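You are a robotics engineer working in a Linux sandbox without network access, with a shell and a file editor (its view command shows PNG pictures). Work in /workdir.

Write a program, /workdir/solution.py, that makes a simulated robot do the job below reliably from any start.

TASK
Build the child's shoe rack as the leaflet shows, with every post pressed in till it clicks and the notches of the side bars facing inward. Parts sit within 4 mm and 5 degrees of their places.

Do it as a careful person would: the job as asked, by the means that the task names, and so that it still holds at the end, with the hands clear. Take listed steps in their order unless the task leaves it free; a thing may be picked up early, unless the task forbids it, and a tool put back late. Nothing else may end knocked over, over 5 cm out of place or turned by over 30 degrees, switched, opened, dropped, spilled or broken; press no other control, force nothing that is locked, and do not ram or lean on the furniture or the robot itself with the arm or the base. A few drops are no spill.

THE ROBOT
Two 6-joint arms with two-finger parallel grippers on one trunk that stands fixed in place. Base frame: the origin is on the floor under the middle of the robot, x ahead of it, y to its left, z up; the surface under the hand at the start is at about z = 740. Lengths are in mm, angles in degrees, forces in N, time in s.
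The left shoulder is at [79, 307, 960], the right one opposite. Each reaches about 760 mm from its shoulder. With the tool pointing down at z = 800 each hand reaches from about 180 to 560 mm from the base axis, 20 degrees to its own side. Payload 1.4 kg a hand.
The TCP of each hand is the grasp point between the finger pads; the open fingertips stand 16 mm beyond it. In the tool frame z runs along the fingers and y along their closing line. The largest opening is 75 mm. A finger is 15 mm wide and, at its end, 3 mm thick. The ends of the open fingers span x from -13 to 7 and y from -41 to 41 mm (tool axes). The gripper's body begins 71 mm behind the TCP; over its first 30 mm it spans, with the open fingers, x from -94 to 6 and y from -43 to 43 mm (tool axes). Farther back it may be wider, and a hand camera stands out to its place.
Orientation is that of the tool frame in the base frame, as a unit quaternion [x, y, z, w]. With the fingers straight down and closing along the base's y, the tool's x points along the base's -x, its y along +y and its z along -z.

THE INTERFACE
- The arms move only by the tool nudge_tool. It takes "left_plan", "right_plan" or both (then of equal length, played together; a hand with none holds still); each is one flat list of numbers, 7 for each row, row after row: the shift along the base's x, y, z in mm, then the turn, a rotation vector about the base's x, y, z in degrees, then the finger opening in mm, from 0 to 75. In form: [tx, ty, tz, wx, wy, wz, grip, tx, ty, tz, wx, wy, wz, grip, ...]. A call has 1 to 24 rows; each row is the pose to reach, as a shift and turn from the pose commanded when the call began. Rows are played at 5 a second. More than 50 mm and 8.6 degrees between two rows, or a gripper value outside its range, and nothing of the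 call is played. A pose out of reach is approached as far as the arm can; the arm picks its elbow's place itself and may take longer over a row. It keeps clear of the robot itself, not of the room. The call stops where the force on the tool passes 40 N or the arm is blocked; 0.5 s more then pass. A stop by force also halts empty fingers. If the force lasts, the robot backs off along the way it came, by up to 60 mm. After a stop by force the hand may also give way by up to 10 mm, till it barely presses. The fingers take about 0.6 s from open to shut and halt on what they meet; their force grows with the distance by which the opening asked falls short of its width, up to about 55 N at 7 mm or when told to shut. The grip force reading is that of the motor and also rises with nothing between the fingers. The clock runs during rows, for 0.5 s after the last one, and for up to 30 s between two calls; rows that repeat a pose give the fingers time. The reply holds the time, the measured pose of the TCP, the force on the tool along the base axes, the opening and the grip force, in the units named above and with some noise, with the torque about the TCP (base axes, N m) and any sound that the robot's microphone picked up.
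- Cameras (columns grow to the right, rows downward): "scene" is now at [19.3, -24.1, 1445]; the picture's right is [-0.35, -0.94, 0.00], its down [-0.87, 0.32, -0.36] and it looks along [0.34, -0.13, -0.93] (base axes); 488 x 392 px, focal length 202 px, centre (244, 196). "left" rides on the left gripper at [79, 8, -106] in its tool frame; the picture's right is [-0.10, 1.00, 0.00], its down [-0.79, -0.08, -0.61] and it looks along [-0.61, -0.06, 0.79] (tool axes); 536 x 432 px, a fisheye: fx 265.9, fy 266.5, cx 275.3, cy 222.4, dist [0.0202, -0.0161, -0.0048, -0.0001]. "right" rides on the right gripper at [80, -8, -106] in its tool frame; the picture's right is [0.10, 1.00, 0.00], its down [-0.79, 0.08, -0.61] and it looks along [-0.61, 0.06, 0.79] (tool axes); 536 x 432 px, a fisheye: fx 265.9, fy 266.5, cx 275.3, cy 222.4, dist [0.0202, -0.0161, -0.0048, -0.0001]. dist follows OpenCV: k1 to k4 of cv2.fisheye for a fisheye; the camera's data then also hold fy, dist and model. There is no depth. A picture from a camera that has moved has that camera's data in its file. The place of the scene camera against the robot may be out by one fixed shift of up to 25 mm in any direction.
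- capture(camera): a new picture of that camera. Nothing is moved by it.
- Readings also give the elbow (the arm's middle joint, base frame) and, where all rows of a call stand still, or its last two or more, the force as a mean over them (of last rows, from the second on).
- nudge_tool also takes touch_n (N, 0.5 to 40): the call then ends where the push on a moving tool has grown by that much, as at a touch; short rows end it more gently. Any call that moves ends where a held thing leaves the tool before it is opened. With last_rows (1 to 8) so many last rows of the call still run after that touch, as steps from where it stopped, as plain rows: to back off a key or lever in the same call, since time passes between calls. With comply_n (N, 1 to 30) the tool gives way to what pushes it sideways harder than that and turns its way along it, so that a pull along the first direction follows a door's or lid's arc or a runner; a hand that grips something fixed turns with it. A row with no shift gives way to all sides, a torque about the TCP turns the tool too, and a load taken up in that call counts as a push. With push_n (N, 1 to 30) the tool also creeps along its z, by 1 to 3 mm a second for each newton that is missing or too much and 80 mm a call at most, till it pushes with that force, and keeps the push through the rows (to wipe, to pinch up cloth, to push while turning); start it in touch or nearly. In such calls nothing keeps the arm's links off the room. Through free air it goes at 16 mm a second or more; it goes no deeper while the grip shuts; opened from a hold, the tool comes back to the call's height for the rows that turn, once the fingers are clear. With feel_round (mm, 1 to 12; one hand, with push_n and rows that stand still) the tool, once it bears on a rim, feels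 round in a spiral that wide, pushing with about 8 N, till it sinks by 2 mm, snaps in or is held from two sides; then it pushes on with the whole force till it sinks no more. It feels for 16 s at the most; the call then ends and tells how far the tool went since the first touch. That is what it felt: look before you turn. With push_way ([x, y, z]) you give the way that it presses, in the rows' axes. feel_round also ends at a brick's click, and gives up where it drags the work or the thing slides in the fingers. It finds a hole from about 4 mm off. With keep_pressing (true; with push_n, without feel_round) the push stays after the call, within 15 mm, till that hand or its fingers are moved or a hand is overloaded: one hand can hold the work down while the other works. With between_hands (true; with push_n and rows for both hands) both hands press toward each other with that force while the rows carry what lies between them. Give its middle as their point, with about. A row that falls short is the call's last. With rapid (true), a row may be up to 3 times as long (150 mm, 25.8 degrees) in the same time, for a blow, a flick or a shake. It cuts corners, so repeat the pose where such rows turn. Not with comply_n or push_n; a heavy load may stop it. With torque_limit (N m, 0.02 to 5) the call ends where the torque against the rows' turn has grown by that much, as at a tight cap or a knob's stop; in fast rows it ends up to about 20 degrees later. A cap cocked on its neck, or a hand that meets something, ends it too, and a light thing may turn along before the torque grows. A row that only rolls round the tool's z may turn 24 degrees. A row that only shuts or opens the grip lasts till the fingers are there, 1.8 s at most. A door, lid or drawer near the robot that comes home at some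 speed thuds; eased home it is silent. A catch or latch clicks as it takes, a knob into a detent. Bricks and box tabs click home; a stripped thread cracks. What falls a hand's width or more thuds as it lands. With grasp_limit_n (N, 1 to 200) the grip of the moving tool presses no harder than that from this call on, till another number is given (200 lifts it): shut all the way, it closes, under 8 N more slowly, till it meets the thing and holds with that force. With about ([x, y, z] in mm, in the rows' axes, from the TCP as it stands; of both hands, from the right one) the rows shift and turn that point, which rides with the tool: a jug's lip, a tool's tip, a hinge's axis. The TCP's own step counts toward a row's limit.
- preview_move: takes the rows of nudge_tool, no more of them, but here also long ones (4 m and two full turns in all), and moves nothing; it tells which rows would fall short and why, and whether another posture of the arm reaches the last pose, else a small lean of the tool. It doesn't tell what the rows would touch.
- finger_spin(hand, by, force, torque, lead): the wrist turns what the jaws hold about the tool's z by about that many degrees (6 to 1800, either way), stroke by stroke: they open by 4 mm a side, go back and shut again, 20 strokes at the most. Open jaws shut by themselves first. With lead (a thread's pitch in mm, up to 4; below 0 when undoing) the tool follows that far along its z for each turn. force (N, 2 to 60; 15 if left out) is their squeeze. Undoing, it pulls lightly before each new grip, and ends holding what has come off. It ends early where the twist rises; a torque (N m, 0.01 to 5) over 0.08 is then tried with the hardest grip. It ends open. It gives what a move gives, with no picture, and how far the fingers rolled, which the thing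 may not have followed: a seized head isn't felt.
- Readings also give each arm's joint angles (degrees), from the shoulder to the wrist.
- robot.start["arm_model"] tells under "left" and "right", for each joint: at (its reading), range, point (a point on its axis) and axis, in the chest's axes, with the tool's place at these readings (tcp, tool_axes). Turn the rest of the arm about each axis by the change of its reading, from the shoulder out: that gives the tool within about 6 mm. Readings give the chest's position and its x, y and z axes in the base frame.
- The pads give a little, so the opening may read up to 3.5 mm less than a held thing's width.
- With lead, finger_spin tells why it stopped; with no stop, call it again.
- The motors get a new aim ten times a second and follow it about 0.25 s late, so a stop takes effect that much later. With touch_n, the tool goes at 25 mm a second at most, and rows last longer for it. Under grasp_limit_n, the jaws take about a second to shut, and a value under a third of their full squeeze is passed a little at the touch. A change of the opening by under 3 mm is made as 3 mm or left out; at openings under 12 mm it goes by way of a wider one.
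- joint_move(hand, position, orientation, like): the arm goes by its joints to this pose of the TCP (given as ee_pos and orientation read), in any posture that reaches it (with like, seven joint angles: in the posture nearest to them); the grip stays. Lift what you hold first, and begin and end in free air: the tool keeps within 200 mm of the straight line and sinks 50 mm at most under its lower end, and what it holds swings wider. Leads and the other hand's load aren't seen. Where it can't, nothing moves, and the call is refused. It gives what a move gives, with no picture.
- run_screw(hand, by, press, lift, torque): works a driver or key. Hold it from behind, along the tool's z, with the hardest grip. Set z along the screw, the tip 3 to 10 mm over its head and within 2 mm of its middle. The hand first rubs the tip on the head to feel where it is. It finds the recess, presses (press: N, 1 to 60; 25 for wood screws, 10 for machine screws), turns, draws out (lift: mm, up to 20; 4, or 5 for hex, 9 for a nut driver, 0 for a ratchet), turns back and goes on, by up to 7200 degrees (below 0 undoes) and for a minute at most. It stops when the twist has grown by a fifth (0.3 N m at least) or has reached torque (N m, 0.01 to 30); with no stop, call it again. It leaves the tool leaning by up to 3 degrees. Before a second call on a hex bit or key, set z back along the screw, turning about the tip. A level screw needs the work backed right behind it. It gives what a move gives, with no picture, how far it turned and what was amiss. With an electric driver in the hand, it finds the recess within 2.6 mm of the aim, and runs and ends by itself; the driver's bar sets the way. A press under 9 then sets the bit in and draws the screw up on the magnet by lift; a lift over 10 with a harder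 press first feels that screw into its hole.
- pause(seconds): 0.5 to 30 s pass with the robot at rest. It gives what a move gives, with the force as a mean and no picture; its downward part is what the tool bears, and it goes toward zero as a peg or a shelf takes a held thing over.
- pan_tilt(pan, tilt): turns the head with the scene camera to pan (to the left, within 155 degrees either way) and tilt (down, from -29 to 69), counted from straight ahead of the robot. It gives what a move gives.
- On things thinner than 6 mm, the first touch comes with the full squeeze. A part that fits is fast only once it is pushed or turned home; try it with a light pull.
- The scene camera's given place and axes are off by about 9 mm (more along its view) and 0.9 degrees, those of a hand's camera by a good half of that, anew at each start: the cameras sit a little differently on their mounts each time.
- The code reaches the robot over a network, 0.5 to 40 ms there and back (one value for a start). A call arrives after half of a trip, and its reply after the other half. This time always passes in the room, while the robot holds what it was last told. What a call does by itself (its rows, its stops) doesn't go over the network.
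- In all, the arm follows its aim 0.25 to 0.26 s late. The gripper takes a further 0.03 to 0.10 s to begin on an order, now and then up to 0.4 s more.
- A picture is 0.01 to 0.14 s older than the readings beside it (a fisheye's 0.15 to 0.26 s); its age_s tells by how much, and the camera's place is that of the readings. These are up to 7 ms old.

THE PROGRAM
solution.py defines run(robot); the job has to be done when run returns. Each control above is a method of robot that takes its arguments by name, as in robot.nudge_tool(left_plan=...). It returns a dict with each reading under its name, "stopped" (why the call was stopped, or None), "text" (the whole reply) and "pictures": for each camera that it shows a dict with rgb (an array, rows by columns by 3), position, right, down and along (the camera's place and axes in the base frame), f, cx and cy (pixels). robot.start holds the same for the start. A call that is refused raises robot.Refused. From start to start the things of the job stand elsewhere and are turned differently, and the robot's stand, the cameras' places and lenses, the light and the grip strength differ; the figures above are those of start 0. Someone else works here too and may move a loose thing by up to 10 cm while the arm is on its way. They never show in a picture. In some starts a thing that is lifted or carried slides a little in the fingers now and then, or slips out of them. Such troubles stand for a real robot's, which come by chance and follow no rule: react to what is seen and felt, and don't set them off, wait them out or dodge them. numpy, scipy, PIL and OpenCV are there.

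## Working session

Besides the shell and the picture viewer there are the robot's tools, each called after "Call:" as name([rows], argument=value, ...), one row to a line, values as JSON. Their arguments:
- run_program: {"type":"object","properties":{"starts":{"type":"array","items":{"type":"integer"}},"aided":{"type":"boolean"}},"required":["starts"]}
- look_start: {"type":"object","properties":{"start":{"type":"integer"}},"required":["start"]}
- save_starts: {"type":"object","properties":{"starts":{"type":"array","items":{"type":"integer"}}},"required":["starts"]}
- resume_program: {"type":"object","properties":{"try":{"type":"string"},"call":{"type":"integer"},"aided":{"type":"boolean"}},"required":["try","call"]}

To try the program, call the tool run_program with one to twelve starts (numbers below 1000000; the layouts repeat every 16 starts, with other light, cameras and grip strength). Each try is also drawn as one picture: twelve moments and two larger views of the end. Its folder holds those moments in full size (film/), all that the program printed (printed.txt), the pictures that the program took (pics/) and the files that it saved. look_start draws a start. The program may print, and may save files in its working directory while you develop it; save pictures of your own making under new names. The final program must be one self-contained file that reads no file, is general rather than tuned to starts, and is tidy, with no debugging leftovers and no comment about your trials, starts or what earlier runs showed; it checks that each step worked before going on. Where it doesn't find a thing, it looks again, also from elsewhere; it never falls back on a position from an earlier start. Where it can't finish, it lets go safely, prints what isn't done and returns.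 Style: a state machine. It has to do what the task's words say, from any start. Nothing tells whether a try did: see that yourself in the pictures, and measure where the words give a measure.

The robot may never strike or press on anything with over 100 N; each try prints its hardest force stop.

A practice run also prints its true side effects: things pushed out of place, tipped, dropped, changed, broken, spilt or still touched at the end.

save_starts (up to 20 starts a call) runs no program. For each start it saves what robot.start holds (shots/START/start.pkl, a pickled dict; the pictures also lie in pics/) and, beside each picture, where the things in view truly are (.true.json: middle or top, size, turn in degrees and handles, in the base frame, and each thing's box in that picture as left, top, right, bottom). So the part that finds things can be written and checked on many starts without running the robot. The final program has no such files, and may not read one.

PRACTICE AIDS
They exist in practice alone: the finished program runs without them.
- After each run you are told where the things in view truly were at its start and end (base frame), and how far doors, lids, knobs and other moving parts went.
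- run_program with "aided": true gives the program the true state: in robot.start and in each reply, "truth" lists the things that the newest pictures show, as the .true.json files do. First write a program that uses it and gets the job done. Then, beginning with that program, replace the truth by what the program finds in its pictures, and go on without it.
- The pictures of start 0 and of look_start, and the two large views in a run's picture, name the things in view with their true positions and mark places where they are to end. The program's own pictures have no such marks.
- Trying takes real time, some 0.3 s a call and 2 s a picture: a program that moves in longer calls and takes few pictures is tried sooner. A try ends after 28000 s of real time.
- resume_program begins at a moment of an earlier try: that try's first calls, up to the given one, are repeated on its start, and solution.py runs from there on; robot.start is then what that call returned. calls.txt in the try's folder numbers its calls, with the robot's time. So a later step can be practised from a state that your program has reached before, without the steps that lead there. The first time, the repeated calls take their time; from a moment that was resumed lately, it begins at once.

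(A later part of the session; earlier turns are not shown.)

```bash
cd /workdir && sed -n 1,100p src/b_shapes.py; grep -n 'look #2[1-9]\|^#2[0-9][0-9]\|TROUBLE' runs/024_start9/trace.txt | cut -c1-170 | head -70; cat dev/t64.py
```

```text
# ---------------------------------------------------------------- shapes

RING = np.array([[np.cos(a), np.sin(a), 0] for a in np.arange(24) * np.pi / 12])


def spaced(a, b, step):
    """Points spread evenly between a and b, the ends left out."""
    a, b = np.asarray(a, float), np.asarray(b, float)
    n = max(1, int(norm(b - a) / step))
    return a + (np.arange(n)[:, None] + 0.5) / n * (b - a)


def cast_balls(balls, eye, rays):
    """How far each ray goes till it meets each ball (x, y, z, r)."""
    offset = balls[:, :3] - eye
    along = rays @ offset.T
    square = along ** 2 - np.sum(offset ** 2, 1) + balls[:, 3] ** 2
    depth = np.sqrt(np.maximum(square, 0))
    return np.where((square > 0) & (along + depth > 0), along - depth, np.inf)


class Shape:
    """Boxes (x0, x1, y0, y1, z0, z1), tubes (x, y, z0, z1, r), domes (x, y, z, r, height), dark holes (x, y, z, r)."""

    def __init__(self, boxes=(), tubes=(), domes=(), holes=(), step=5.0):
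        self.boxes = np.array(boxes, float).reshape(-1, 3, 2)
        self.tubes = np.array(tubes, float).reshape(-1, 5)
        self.domes = np.array(domes, float).reshape(-1, 5)
        self.holes = np.array(holes, float).reshape(-1, 4)
        self.step = step
        lines = []
        for box, axis, i, j in itertools.product(self.boxes, range(3), range(2), range(2)):
            ends = box.T.copy()
            ends[:, axis - 1], ends[:, axis - 2] = box[axis - 1, i], box[axis - 2, j]
            lines.append((spaced(*ends, step), np.eye(3)[axis]))
        for x, y, z0, z1, r in self.tubes:
            lines += [(RING * r + [x, y, z], np.cross(UP, RING)) for z in (z0, z1)]
        self.lines = lines
        self.points = np.vstack([p for p, _ in lines] + [[[x, y, z + h]] for x, y, z, _, h in self.domes])
        self.low, self.high = self.points.min(0), self.points.max(0)
        self.ball = np.r_[self.low + self.high, norm(self.high - self.low)] / 2
        self.corners = np.array(list(itertools.product(*zip(self.low, self.high))))

    def outline(self, eye, focal):
        """Points of the silhouette seen from the eye, with the direction that leads out of it."""
        lines = list(self.lines)
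        for x, y, z0, z1, r in self.tubes:
            toward = np.r_[eye[:2] - [x, y], 0]
            spread = np.arccos(min(r / (norm(toward) + 1e-9), 1))
            for side in (-spread, spread):
                foot = r * unit(turned(UP, side, toward)) + [x, y, 0]
                lines.append((spaced(foot + z0 * UP, foot + z1 * UP, 3), UP))
        for x, y, z, r, height in self.domes:
            size = np.array([r, r, height])
            toward = (eye - [x, y, z]) / size
            ring = apply(aligned(UP, unit(toward)), RING)
            rim = toward / (toward @ toward) + np.sqrt(max(1 - 1 / (toward @ toward), 0)) * ring
            lines.append((rim * size + [x, y, z], np.cross(toward, ring) * size))
        points = np.vstack([p for p, _ in lines])
        rays = points - eye
        out = unit(np.cross(np.vstack([np.broadcast_to(d, p.shape) for p, d in lines]), rays))
        a, b = (self.cast(eye, unit(rays + k * out)) for k in (-0.05, 0.05))
        edge = (np.isinf(a) ^ np.isinf(b)) & (np.abs(np.minimum(a, b) - norm(rays)) < 5)
        points, rays, out = points[edge], rays[edge], np.where(np.isinf(a)[:, None], -out, out)[edge]
        pixel = out * norm(rays)[:, None] / focal
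        clear = np.isinf(self.cast(eye, unit(rays + 2.5 * pixel))) & np.isfinite(self.cast(eye, unit(rays - 2 * pixel)))
        return points[clear], out[clear]

    def cast(self, eye, rays):
        """How far each ray goes till it meets the shape; inf if it never does."""
        rays = np.where(np.abs(rays) < 1e-9, 1e-9, rays)
        ends = (self.boxes - eye[:, None]) / rays[:, None, :, None]
        enter, leave = np.minimum(ends[..., 0], ends[..., 1]).max(2), np.maximum(ends[..., 0], ends[..., 1]).min(2)
        hits = [np.where((enter < leave) & (enter > 0), enter, np.inf)]
        offset = eye[:2] - self.tubes[:, :2]
        a, b = np.sum(rays[:, :2] ** 2, 1)[:, None], rays[:, :2] @ offset.T
        root = np.sqrt(np.maximum(b * b - a * (np.sum(offset ** 2, 1) - self.tubes[:, 4] ** 2), 0))
        z0, z1 = ((self.tubes[:, i] - eye[2]) / rays[:, 2:] for i in (2, 3))
        enter, leave = np.maximum((-b - root) / a, np.minimum(z0, z1)), np.minimum((root - b) / a, np.maximum(z0, z1))
        hits.append(np.where((enter < leave) & (enter > 0), enter, np.inf))
        for x, y, z, r, height in self.domes:
            squash = np.array([1, 1, r / height])
            ball = np.array([[x, y, z * squash[2], r]])
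            hits.append(cast_balls(ball, eye * squash, unit(rays * squash)) / norm(rays * squash)[:, None])
        return np.hstack(hits).min(1)

    def shows_hole(self, eye, rays):
        found = np.zeros(len(rays), bool)
        for x, y, z, r in self.holes:
            found |= norm(eye[:2] + rays[:, :2] * (z - eye[2]) / (rays[:, 2:] + 1e-9) - [x, y]) < r
        return found

    def distance(self, points):
        beyond = np.abs(points[:, None] - self.boxes.mean(2)) - (self.boxes[..., 1] - self.boxes[..., 0]) / 2
        tubes = self.tubes.copy()
        tubes[:, 3] = self.high[2]
        around = np.stack([norm(points[:, None, :2] - tubes[:, :2]) - tubes[:, 4],
                           np.maximum(tubes[:, 2] - points[:, 2:], points[:, 2:] - tubes[:, 3])], -1)
        return np.hstack([norm(np.maximum(d, 0)) + np.minimum(d.max(2), 0) for d in (beyond, around)]).min(1)

13:    look #24 right 1.0s known 21 sh0:97/258 ra2:96/127 ra15:108/99 ra16:107/99 ra17:97/98 ra18:105/98 ra19:109/95 ra20:98/81 | shelf [ 0.5  5.7 -0. ]
15:    look #28 right 0.6s known 21 sh0:92/154 ra2:100/107 to14:98/107 mi11:75/79 to13:95/44 ra17:95/99 ra18:99/99 ra19:98/99 ra20:87/99 ra15:104/75 ra16:102/92 | shelf [
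221:#200 choose: left middle bar 
222:#200 pick: right middle bar ('right', 4.2, array([324.3,  -3.4, 763.9]), array([ 0.1, -0.2, -1. ]))
230:#211 carry: right middle bar 
231:#211 fit: right middle bar ('right', 0.1, array([ 468.2, -142.4,  871.3]), array([ 0.2,  0.1, -1. ]))
233:  TROUBLE stopped in row 10 (right hand): the held thing left the tool; the commanded pose is now the measured one
234:#213 recover: right middle bar 
235:  TROUBLE the middle bar has slipped out of the fingers
236:#213 recover: right middle bar 
238:#214 choose: right middle bar 
239:#214 review: right middle bar 
241:    look #217 left 0.8s known 21 sh0:90/336 mi12:86/129 to14:95/40 ra2:73/41 po1:96/49 po3:83/54 po5:88/54 po7:84/82 po8:90/82 po4:47/84 ra20:95/53 ra19:95/30 ra15:40
242:#218 choose: right middle bar 
243:#218 pick: right middle bar ('right', 3.3, array([331.3, -14.4, 762.3]), array([ 0.3, -0.4, -0.9]))
245:    look #221 right 0.4s known 21 sh0:81/64 mi11:34/79 ra2:47/30 ra20:93/44 ra15:91/32 | shelf [ 0.9  8.5 -0.3]; middle bar [-28.8  27.4 -10. ]
248:    look #226 right 0.5s known 21 sh0:80/152 mi11:39/82 ra2:61/36 ra20:99/82 ra19:98/45 ra15:87/37 | shelf [ 0.9  8.5 -0.3]; middle bar [-28.8  27.3 -10. ]
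249:  TROUBLE the middle bar is not where it was
250:#227 recover: right middle bar 
251:#227 choose: right middle bar 
252:#227 search: right middle bar 
254:    look #230 right 0.7s known 20 sh0:83/294 to14:96/78 ra2:89/91 to13:97/79 mi12:100/45 po6:50/84 po5:81/58 ra20:107/90 ra19:110/88 ra18:106/79 ra17:110/65 ra16:105/
255:#231 choose: right middle bar 
256:#231 search: right middle bar 
258:    look #234 left 0.9s known 20 sh0:91/318 mi12:92/117 to14:99/82 ra2:67/54 po1:98/54 po5:98/52 po3:100/53 po7:90/82 po8:96/82 po4:42/84 ra20:103/75 ra19:99/60 ra18:
259:#235 choose: right middle bar 
260:#235 search: right middle bar 
262:    look #238 right 0.6s known 20 sh0:88/398 mi12:97/157 to14:95/145 to13:95/64 po1:93/44 po4:61/84 po5:87/62 po6:104/23 po3:94/62 | shelf [ 1.2  8.5 -0.2]
263:#239 choose: right middle bar 
264:#239 search: right middle bar 
266:    look #242 left 0.6s known 20 sh0:89/351 ra2:73/75 po5:46/13 po4:67/84 ra20:98/69 ra19:96/63 ra18:89/59 ra17:94/50 ra16:87/45 po6:57/57 ra15:85/35 | shelf [ 1.1  8
267:#243 choose: right middle bar 
268:#243 search: right middle bar 
270:    look #246 right 0.5s known 20 sh0:87/310 ra2:95/61 po1:100/26 po6:68/84 po4:81/84 po3:24/25 ra20:110/61 ra19:111/67 ra18:104/64 ra17:109/60 po7:89/54 ra16:109/56 
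271:#247 choose: right middle bar 
272:#247 search: right middle bar 
274:    look #250 left 0.9s known 20 sh0:87/384 mi12:94/93 to14:100/68 ra2:67/64 po1:95/42 po5:66/41 po3:104/30 po7:91/81 po6:53/84 po4:75/84 ra20:103/81 ra19:99/73 ra18:
275:#251 choose: right middle bar 
276:#251 search: right middle bar 
278:    look #254 right 0.6s known 20 sh0:84/404 ra2:96/123 po1:97/30 mi12:100/14 to14:100/13 po6:50/84 po4:80/84 po7:102/43 ra20:112/81 ra19:109/82 ra16:105/83 ra15:104/
279:#255 choose: right middle bar 
280:#255 search: right middle bar 
282:    look #258 left 0.7s known 20 sh0:77/171 mi12:92/119 to14:94/147 to13:91/68 ra2:71/82 po1:65/75 po5:100/57 po3:57/23 ra20:94/62 po7:116/80 po8:115/80 po9:115/80 ra
283:#259 choose: right middle bar 
284:#259 search: right middle bar 
286:    look #262 left 0.6s known 20 sh0:91/258 to14:99/139 mi12:91/122 po1:92/50 po9:100/81 po8:84/81 po7:60/81 po3:79/62 po5:82/62 po4:51/69 ra16:1/38 po6:64/29 ra15:77
287:#263 choose: right middle bar 
288:#263 search: right middle bar 
290:    look #266 left 0.5s known 20 sh0:82/285 mi12:85/114 ra2:62/34 po3:75/54 po5:52/58 po4:57/84 ra20:91/42 ra15:33/32 | shelf [ 1.1  8.6 -0.2]
291:#267 choose: right middle bar 
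292:#267 search: right middle bar 
294:    look #270 right 0.6s known 20 sh0:82/169 mi12:97/122 to14:91/69 ra2:67/73 po1:55/29 po5:102/58 po6:44/84 po3:87/31 ra20:94/68 po4:108/84 ra19:95/61 ra18:103/50 po
295:#271 choose: right middle bar 
296:#271 search: right middle bar 
298:    look #273 right 0.5s known 20 sh0:78/223 ra2:54/79 po6:76/84 ra20:101/90 ra19:101/90 ra18:104/89 ra17:104/83 ra16:107/36 ra15:94/48 po4:100/55 | shelf [ 1.2  8.6 
299:#274 choose: right middle bar 
300:#274 search: right middle bar 
302:    look #277 right 0.5s known 20 sh0:79/301 mi12:99/71 to14:97/34 ra2:87/53 po1:93/28 po6:39/84 po5:75/58 po3:92/58 ra20:112/72 ra19:109/53 ra18:100/34 ra17:95/24 ra
303:#278 choose: right middle bar 
304:#278 search: right middle bar 
306:    look #281 right 0.6s known 20 ra2:94/108 ra19:105/106 ra18:103/104 ra17:110/100 ra16:107/100 ra15:104/99 ra20:105/92 | shelf [ 1.1  8.5 -0.2]
307:#282 choose: right middle bar 
308:#282 search: right middle bar 
310:    look #285 left 0.7s known 20 sh0:86/339 mi12:95/117 to14:98/113 to13:92/66 ra2:94/31 po1:87/94 po5:84/54 po3:96/55 po8:96/82 po7:94/82 po9:101/81 po10:107/82 po6:
311:#286 choose: right middle bar 
312:#286 search: right middle bar 
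314:    look #289 right 0.6s known 20 sh0:78/100 ra2:95/87 po6:81/84 po4:79/84 ra15:100/95 ra18:101/79 ra19:114/71 ra17:105/81 ra20:115/68 ra16:105/85 | shelf [ 1.1  8.5 
315:#290 choose: right middle bar 
316:#290 search: right middle bar 
318:    look #293 left 0.6s known 20 to13:94/148 to14:98/124 sh0:95/75 po1:96/90 mi12:95/19 po9:98/82 po8:81/82 po7:95/82 po10:95/42 po3:36/23 po5:96/60 | shelf [ 1.1  8.
from common import *
from t62 import replay, zoom
ims=[]
for a in sys.argv[1:]:
    run,ns=a.split(':')
    for n in map(int,ns.split(',')):
        job=snap(run,n); h,p=picture(job.folder,n); im=(255*(p['rgb']/255)**.8)[:,:,::-1].astype(np.uint8).copy(); cv2.putText(im,f'{run}:{n}{h[0]}',(5,15),0,.5,(0,255,255),1); ims.append(im)
mont(ims,'/workdir/v/a.png',3,1)
```

```bash
cd /workdir && python dev/t64.py 24.9:217,221,226,230,234,238; python - <<'EOF'
import pickle
for x in pickle.load(open('/workdir/runs/024_start9/snaps/truth230.pkl','rb')):
    if 'bar' in x['name'] or 'shelf' in x['name']: print(x)
EOF
```

```text
{'name': 'bottom shelf', 'centre': [428.0, -1.0, 753.0], 'size': [337.0, 171.0, 26.0], 'yaw': -74.0, 'tilt': 0, 'foot_top_z': [740.0, 766.0]}
{'name': 'middle side bar', 'centre': [387.0, 149.0, 868.0], 'size': [25.0, 170.0, 40.0], 'yaw': -74.0, 'tilt': 0, 'foot_top_z': [848.0, 888.0]}
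{'name': 'middle side bar', 'centre': [364.0, -46.0, 770.0], 'size': [25.0, 170.0, 40.0], 'yaw': 48.0, 'tilt': 8, 'foot_top_z': [739.0, 801.0]}
{'name': 'top side bar', 'centre': [380.0, 359.0, 759.0], 'size': [25.0, 170.0, 38.0], 'yaw': -86.0, 'tilt': 0, 'foot_top_z': [740.0, 778.0]}
{'name': 'top side bar', 'centre': [344.0, 240.0, 759.0], 'size': [25.0, 170.0, 38.0], 'yaw': 90.0, 'tilt': 0, 'foot_top_z': [740.0, 778.0]}
```

View /workdir/v/a.png

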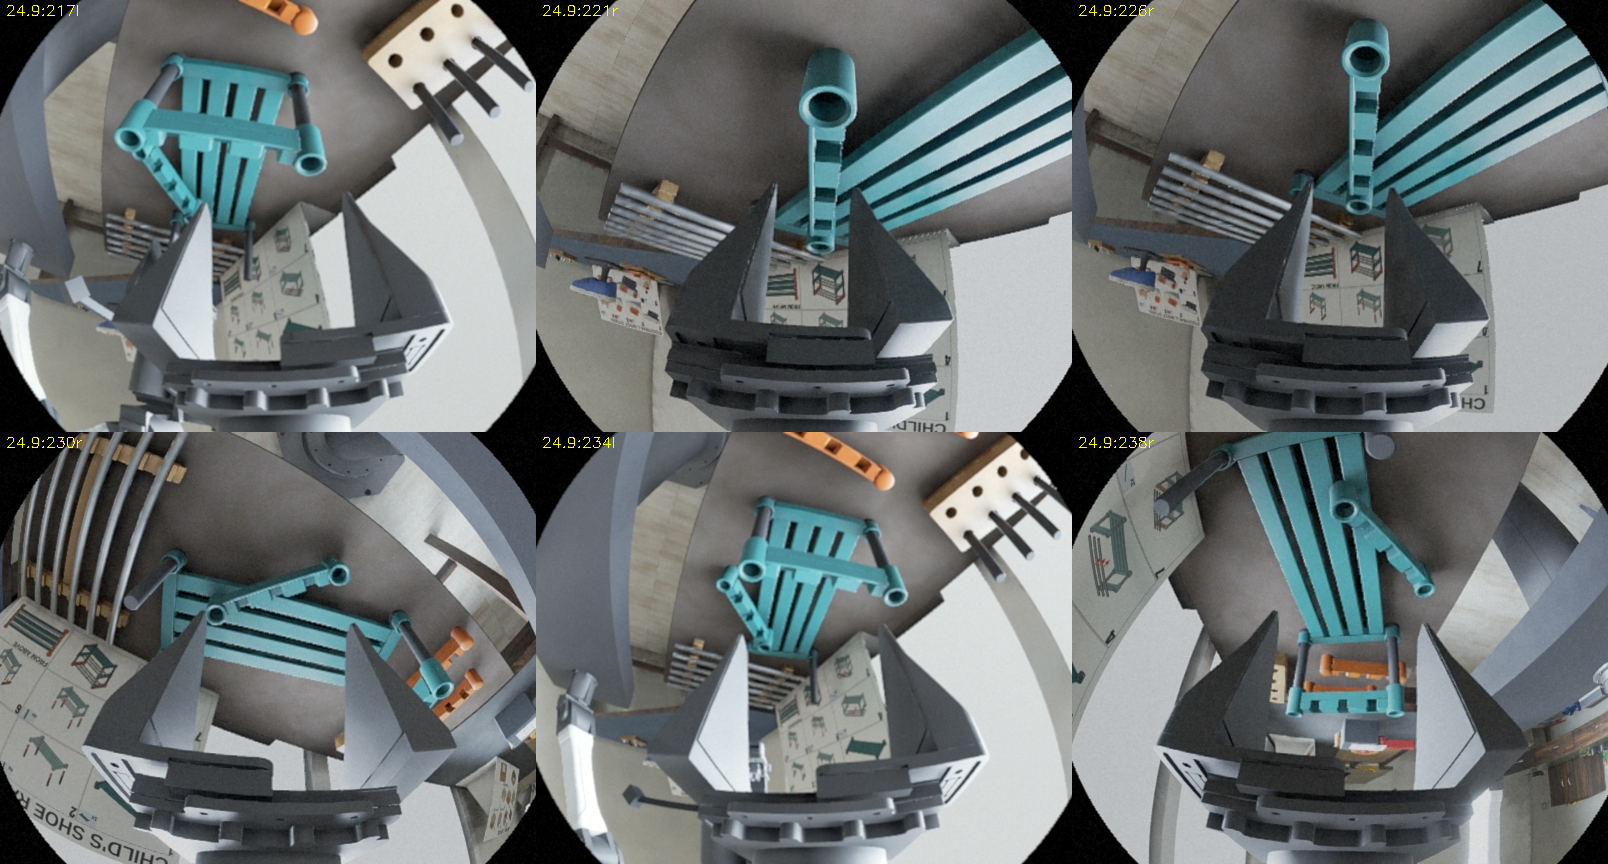

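```bash
cd /workdir && cat > dev/x.py <<'EOF'
from ed import sub
sub('src/d_sight.py',
'''        """Mask of the pixels that no other thing and no arm accounts for."""''',
'''        """Mask of the pixels that no other thing and no arm accounts for; a bar also stands out on things of other colours."""''',
'''            if view.shows(points).any():
                view.cover(mask, points, 2)''','''            if view.shows(points).any() and (thing.kind not in BARS or kind.colour in (thing.kind.colour, "wood")):
                view.cover(mask, points, 2)''',
('    def locate','    @staticmethod\n    def slide'),'''    def propped(self, thing, frame, camera):
        """A frame on the table, raised toward the camera and tipped so that a part along its x rests on what lies there."""
        along = np.repeat(np.linspace(-0.5, 0.5, 31) * thing.kind.length, 2)
        points, sky = apply(frame, np.c_[along, np.tile([-9, 9], 31), 0 * along]), frame[:3, 3] + 5000 * UP
        heights = np.zeros(len(points))
        for other in self.belief.known():
            if not (other.hand or other.built or other.kind is POST or other is thing):
                depth = other.kind.shape.cast(apply(inv(other.pose), sky), unit(points - sky) @ other.pose[:3, :3])
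                heights = np.maximum(heights, norm(points - sky) - depth)
        slopes = np.linspace(-0.4, 0.4, 41)
        lifts = (heights - np.outer(slopes, along)).max(1)
        toward = camera[:3, 3] - frame[:3, 3]
        return shifted(frame, lifts.min() * toward / toward[2]) @ turn("y", -slopes[lifts.argmin()] / DEG)

    def locate(self, view, thing, x, y, angle):
        """The best fit of the thing, lying in any of its ways, near a place: score, fit, resting pose and its doubt."""
        belief, kind, fits = self.belief, thing.kind, []
        back, flat = inv(belief.camera(view.name)), at(x, y, TABLE) @ turn("z", angle)
        others, arms = self.surroundings(view.name, belief.group(thing))
        riders = [(rider.kind, back @ flat @ inv(thing.pose) @ rider.pose) for rider in belief.group(thing)[1:]]
        surroundings, beds = (others + riders, arms), [(flat, 0)]
        if kind.width and (frame := self.propped(thing, flat, inv(back)))[2, 3] > TABLE + 2:
            beds.append((frame, spread([0, 0, 6], [6, 4, 0])))
        for rest, (frame, rocking) in itertools.product(kind.rests, beds):
            A = adjoint(inv(frame @ rest)) @ belief.camera_moves(view.name)
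            doubt = np.linalg.inv(np.linalg.inv(A @ belief.P @ A.T) + np.linalg.inv(spread(4, 1)))
            near, far = (carried(self.lying_doubt(kind, mm) + rocking, frame, frame @ rest) for mm in (10, 40))
            fit = self.fit(view, kind, back @ frame @ rest, doubt + near, surroundings)
            if fit and kind is RAIL:
                X = self.slide(view, fit.pose)
                fit = None if X is None else self.fit(view, kind, X, spread(1.5, 0.3), surroundings)
            if fit and fit.count > 30 and view.shows(apply(fit.pose, kind.ends)).all():
                fits.append((fit.share - 0.08 * (rest is not kind.rests[0]) - 0.04 * (frame is not flat), fit, frame @ rest, far))
            if fits and fits[-1][0] > 0.85:
                break
        return max(fits, key=lambda f: f[0], default=(0,))

''',
'for _, fit, frame, rest in sorted','for _, fit, T, doubt in sorted',
'belief.put(thing, frame @ rest, carried(self.lying_doubt(kind, 40), frame, frame @ rest))','belief.put(thing, T, doubt)')
EOF
(cd dev && python x.py) && cat > dev/t88.py <<'EOF'
from common import *
np.set_printoptions(precision=1)
# re-run discover for a lost part on given looks
run=sys.argv[1]; idx=int(sys.argv[2]); ims=[]
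for n in map(int,sys.argv[3].split(',')):
    job=snap(run,n); b=job.belief; t=b.things[idx]
    if t.pose is not None: b.lose(t)
    h,p=picture(job.folder,n); v=job.sight.view(h,p); job.sight.follow_known(v); dep=(job.room.window-480,job.room.window+10); t0=time.time()
    c=job.sight.candidates(v,t,dep); L=[job.sight.locate(v,t,*x) for x in c]
    job.sight.discover(v,dep)
    tr=[np.array(x['centre']) for x in truth_of(job.folder,n) if NAMES.get(x['name']) is t.kind]
    print(n,h[0],'%.1fs'%(time.time()-t0),[(int(x[0]),int(x[1]),int(x[2]),round(float(l[0]),2)) for x,l in zip(c,L)],None if t.pose is None else (min((middle(t.kind,t.pose)-x for x in tr),key=norm),t.pose[2,:3]/DEG,t.side))
    ims.append(overlay(job.sight,v,[t] if t.pose is not None else [b.shelf],s=1))
mont(ims,'/workdir/v/a.png',3,1)
EOF
python dev/t88.py 24.9 11 217,221,226,230,234,238,242,246,250,254,258,262
```

```text
217 l 0.5s [(353, -52, 130, 0.96), (329, -24, 130, 0.75)] (array([-28.9,  27.6, -10. ]), array([ 0. , -0. , 57.3]), np.float64(0.0579716267703461))
221 r 0.5s [(573, -208, 145, 0.34)] None
226 r 0.2s [] None
230 r 0.5s [(321, -12, 110, 0.09), (309, 20, 110, 0.51)] None
234 l 0.5s [(333, -32, 120, 0.84), (317, -4, 120, 0.84)] None
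238 r 0.7s [(341, -24, 130, 0.72)] (array([-13.2,  23.3, -10.9]), array([-0.4, 15.7, 55.1]), np.float64(0.009496593883796641))
242 l 0.5s [(321, -36, 105, 0.59), (305, 20, 105, 0.63)] None
246 r 0.2s [] None
250 l 0.7s [(309, 24, 105, 0.68), (317, -8, 105, 0.09), (325, -36, 105, 0.35)] None
254 r 0.4s [(349, -36, 130, 0.88), (505, -544, 30, 0.06)] None
258 l 0.2s [] None
262 l 0.5s [(305, 32, 105, 0.45), (177, 172, 85, 0.0)] None
```

```bash
cd /workdir && cat > dev/x.py <<'EOF'
from ed import sub
sub('src/d_sight.py',
('        headings, responses = np.arange','    def propped'),'''        headings, responses, hidden = np.arange(0, 180, 2 if kind is RAIL else 5), [], []
        for angle in headings:
            plan = offsets @ turn("z", angle)[:2, :2]
            beyond = np.min([(np.abs(plan - box[:2]) - box[2:]).max(2) for box in kind.footprint], 0)
            inner, ring = (part / part.sum() for part in (beyond < 0, np.abs(beyond - 9) < 5))
            responses.append(cv2.filter2D(values, -1, inner - ring, borderType=cv2.BORDER_CONSTANT))
            hidden.append(cv2.filter2D(np.float32(~usable), -1, inner) if kind in BARS else 0 * values)
        merits = np.array(responses) * (1 + np.minimum(hidden, 0.6))
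        best, which = merits.max(0), merits.argmax(0)
        peaks = np.argwhere((best == maximum_filter(best, int(44 / cell))) & (best > 0.17))
        return [(xs[i], ys[j], headings[which[i, j]]) for i, j in sorted(peaks, key=lambda p: -best[tuple(p)])[:8]]

''')
EOF
(cd dev && python x.py) && python dev/t88.py 24.9 11 217,221,226,230,234,238,242,246,250,254,258,262,266,270,273,277
```

```text
217 l 0.6s [(353, -52, 130, 0.96), (329, -24, 130, 0.75)] (array([-28.9,  27.6, -10. ]), array([ 0. , -0. , 57.3]), np.float64(0.0579716267703461))
221 r 0.9s [(361, -28, 140, 0.93), (289, 28, 145, 0.0), (573, -208, 145, 0.31)] (array([ 3.6,  6.3, -0.4]), array([ 2.1, -7.3, 56.8]), np.float64(0.8323216264301102))
226 r 0.9s [(361, -32, 140, 0.95), (333, -4, 140, 0.46), (305, 20, 140, 0.0)] (array([2.5, 6.7, 0.1]), array([ 2.1, -7.3, 56.8]), np.float64(0.8014170054050357))
230 r 0.8s [(357, -24, 145, 0.9), (321, 56, 90, 0.18)] (array([ 1.9,  6.4, -0.7]), array([ 3.2, -6.3, 56.9]), np.float64(0.8435940701751279))
234 l 0.5s [(353, -36, 135, 0.86)] (array([ 1.4, 12.1,  5.8]), array([ 6.6, -7.1, 56.5]), np.float64(0.5061195866740656))
238 r 0.4s [(353, -20, 145, 0.9)] None
242 l 0.7s [(349, -40, 130, 0.88), (321, 48, 90, 0.29)] None
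246 r 0.4s [] None
250 l 0.7s [(353, -28, 140, 0.89), (321, 52, 90, 0.3)] None
254 r 1.2s [(301, 20, 140, 0.0), (325, 0, 140, 0.53), (353, -24, 140, 0.88), (505, -544, 30, 0.05), (529, -512, 0, 0.23), (273, -36, 50, 0.0)] None
258 l 0.7s [(349, -24, 140, 0.87), (317, 60, 90, 0.48)] None
262 l 1.4s [(317, -12, 105, 0.4), (317, 68, 90, 0.44), (257, 0, 5, 0.18), (177, 184, 90, 0.0)] None
266 l 1.5s [(337, -64, 105, 0.83), (341, -80, 105, 0.36), (353, -124, 105, 0.36), (229, 76, 40, 0.13)] None
270 r 1.1s [(349, -28, 140, 0.88), (317, 60, 90, 0.37)] None
273 r 0.6s [] None
277 r 1.2s [(353, -40, 130, 0.91), (321, 52, 90, 0.22)] (array([1. , 5.4, 2.2]), array([ 3.4, -5.3, 56.9]), np.float64(0.35945801410039546))
```

```bash
cd /workdir && cat > dev/x.py <<'EOF'
from ed import sub
sub('src/d_sight.py',
'''            if fit and fit.count > 30 and view.shows(apply(fit.pose, kind.ends)).all():
''','''            if fit and fit.count > 30 and view.shows(apply(fit.pose, kind.ends)).all() and not self.taken(thing, inv(back) @ fit.pose):
''')
EOF
(cd dev && python x.py) && python dev/t88.py 24.9 11 217,221,226,230,234,238,242,246,250,254,258,262,266,270,273,277 | sed 's/np.float64//' | cut -c1-250
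```

```text
217 l 0.9s [(353, -52, 130, 0.93), (329, -24, 130, 0.73)] (array([-2.7, 10.2, -1.1]), array([ 0.3, -0.7, 57.3]), (0.23700300619244408))
221 r 1.4s [(361, -28, 140, 0.93), (289, 28, 145, 0.0), (573, -208, 145, 0.31)] (array([ 3.6,  6.3, -0.4]), array([ 2.1, -7.3, 56.8]), (0.8323216264301102))
226 r 1.4s [(361, -32, 140, 0.95), (333, -4, 140, 0.0), (305, 20, 140, 0.0)] (array([2.5, 6.7, 0.1]), array([ 2.1, -7.3, 56.8]), (0.8014170054050357))
230 r 1.1s [(357, -24, 145, 0.9), (321, 56, 90, 0.15)] (array([ 1.9,  6.4, -0.7]), array([ 3.2, -6.3, 56.9]), (0.8435940701751279))
234 l 0.7s [(353, -36, 135, 0.86)] (array([ 1.4, 12.1,  5.8]), array([ 6.6, -7.1, 56.5]), (0.5061195866740656))
238 r 0.7s [(353, -20, 145, 0.92)] (array([ 0.6,  8.6, -2.4]), array([ 2. , -6.2, 56.9]), (0.49242545749365724))
242 l 1.1s [(349, -40, 130, 0.94), (321, 48, 90, 0.28)] (array([ 0.3, 11. ,  8.7]), array([ 0.2, -8.2, 56.7]), (0.26447134024714747))
246 r 0.5s [] None
250 l 1.0s [(353, -28, 140, 0.95), (321, 52, 90, 0.25)] (array([ 0.4, 11.4,  9.1]), array([ 1.3, -8.6, 56.6]), (0.316001305835155))
254 r 1.8s [(301, 20, 140, 0.0), (325, 0, 140, 0.42), (353, -24, 140, 0.93), (505, -544, 30, 0.07), (529, -512, 0, 0.23), (273, -36, 50, 0.0)] (array([ 1.8,  7.7, -1. ]), array([ 2.2, -6. , 56.9]), (0.90577311199709))
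258 l 1.2s [(349, -24, 140, 0.87), (317, 60, 90, 0.48)] (array([-2. , 11. , 11.3]), array([ 2.2, -8.8, 56.6]), (0.0558571401437987))
262 l 1.5s [(317, -12, 105, 0.4), (317, 68, 90, 0.44), (257, 0, 5, 0.18), (177, 184, 90, 0.0)] None
266 l 1.3s [(337, -64, 105, 0.83), (341, -80, 105, 0.36), (353, -124, 105, 0.36), (229, 76, 40, 0.13)] None
270 r 1.4s [(349, -28, 140, 0.7), (317, 60, 90, 0.48)] (array([ 3.6, 10.7,  4.1]), array([-2.8,  8.8, 56.5]), (0.02113830252651793))
273 r 0.6s [] None
277 r 1.1s [(353, -40, 130, 0.91), (321, 52, 90, 0.22)] (array([1. , 5.4, 2.2]), array([ 3.4, -5.3, 56.9]), (0.35945801410039546))
```

```bash
cd /workdir && cat > dev/drop.py <<'EOF'
# practice only: lets parts fall on purpose, to exercise the recovery
PLANS = {0: {'middle bar': 55, 'top bar': -55}, 5: {'post': 0, 'rail': None}}
_carry = Job.carry
def carry(s):
    me = next((n for n in PLANS if np.allclose(pickle.load(open(f'/workdir/shots/{n}/start.pkl', 'rb'))['left_ee_pos'], s.robot.start['left_ee_pos'], atol=.3)), None)
    b = s.belief; part = next(b.held(h) for h in HANDS if b.held(h)); hand = part.hand
    if me is None or part.kind is not s.seat.kind or part.kind.name not in PLANS[me]: return _carry(s)
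    roll = PLANS[me].pop(part.kind.name)
    if roll is not None:
        lo, hi = s.room.low + 60, s.room.high - 60; R = np.random.default_rng(1).uniform([*lo, 0], [*hi, 360], (1500, 3))
        rest = part.kind.rests[0] if roll else at(0, 0, 50) @ turn('y', 35)
        P = np.array([at(x, y, TABLE + 42 * bool(roll) + 20 * (not roll)) @ turn('z', a) @ turn('x', k * roll) @ rest @ at(0, 0, -20 * bool(roll)) for x, y, a in R for k in (1, -1)])
        free = s.room.distance(moved_balls(P, part.kind.balls) * [1, 1, 0, 1] + [0, 0, TABLE + 70, 0], [part]).min(1)
        near = np.array([min(norm(apply(t.pose, t.kind.shape.points)[:, :2] - p[:2, 3]).min() for t in b.known() if not t.hand) for p in P])
        T = P @ inv(part.pose); c = s.planner.rate(hand, T, 60, 'pick', part) + (45 - free) / 5 + np.maximum(70 - near, 0) / 5
        log('DROP', part.kind.name, c.min(), P[c.argmin()][:3, 3]); s.reach(hand, T[c.argmin()], way=-UP)
    s.arms[hand].grip(60); s.robot.pause(seconds=1); s.arms[hand].withdraw(-way_in('pick', b.tool(hand)), 55); s.write_off(part)
    raise Trouble('dropped on purpose')
Job.carry = carry
EOF
python dev/t75.py 22.6 | tail -2 | cut -c1-200; python dev/fake.py 0 7 4 2>&1 | cut -c1-900
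```

```text
22.6 28 r 21 ra16:101 ra17:98 ra18:102 ra19:104 ra20:102 ra15:97 po7:104 po5:59 po9:3 po6:106
    m [ 3.5 -7.3 -0.1] e [13.  -5.7 -0. ] e [ 3.6 -3.2 -0. ] ra[-1.2 -5.9  0. ] ra[-2. -6.  0.] ra[-2.8 -6.1  0. ] id[11.6 -6.   0.3] id[ 9.5 -5.8  0.2] ra[-3.6 -6.1  0. ] ra[-4.5 -6.1  0. ] ra[-5.3 -
The rack is built.
L7 60s calls 306 pics 101 rows 2670 worst (-2, 'pick', 'right top bar', 'right') Mpl7 sl Mpl9 sl Ppl0 fl0 Ppl6 fl5 Ppl0 fl0 Ppl1 fl1 Mpl1 fl0 Mpr2 fr0 Rpr3 lr Rpr2 lr Rpr1 lr v11 v11 v11 v11 v11 v11 Tpl7 sl Tpl9 sl Ppl1 fl0 Ppl7 hl fr1 Ppl0 fl0 Ppl3 fl2 Tpl2 fl0 Tpr2 fr0 Rpr8 lr Rpr7 lr Rpr10 lr v11 v11 v11 v11 v11 v11
The rack is built.
L4 66s calls 295 pics 99 rows 2600 worst (-2, 'pick', 'upper middle rail', 'right') Ppl1 fl1 Ppl7 hl fr0 Ppl0 fl0 Ppl1 fl1 Mpl5 fl1 Mpl6 sl Mpl1 fl0 Rpr3 lr Rpr2 lr Rpr2 lr v11 v11 v11 v11 v11 v11 Tpl7 sl Ppl2 fl1 Ppl7 hl fr0 Ppl1 fl0 Ppl3 fl2 Tpl2 fl0 Tpr2 fr0 Rpr8 lr Rpr8 lr Rpr8 lr v11 v11 v11 v11 v11 v11
MB 500
```

```bash
cd /workdir && ./mk.sh "" dev/drop.py && python -c "import ast;ast.parse(open('solution.py').read())"
```

```text
(no output)
```

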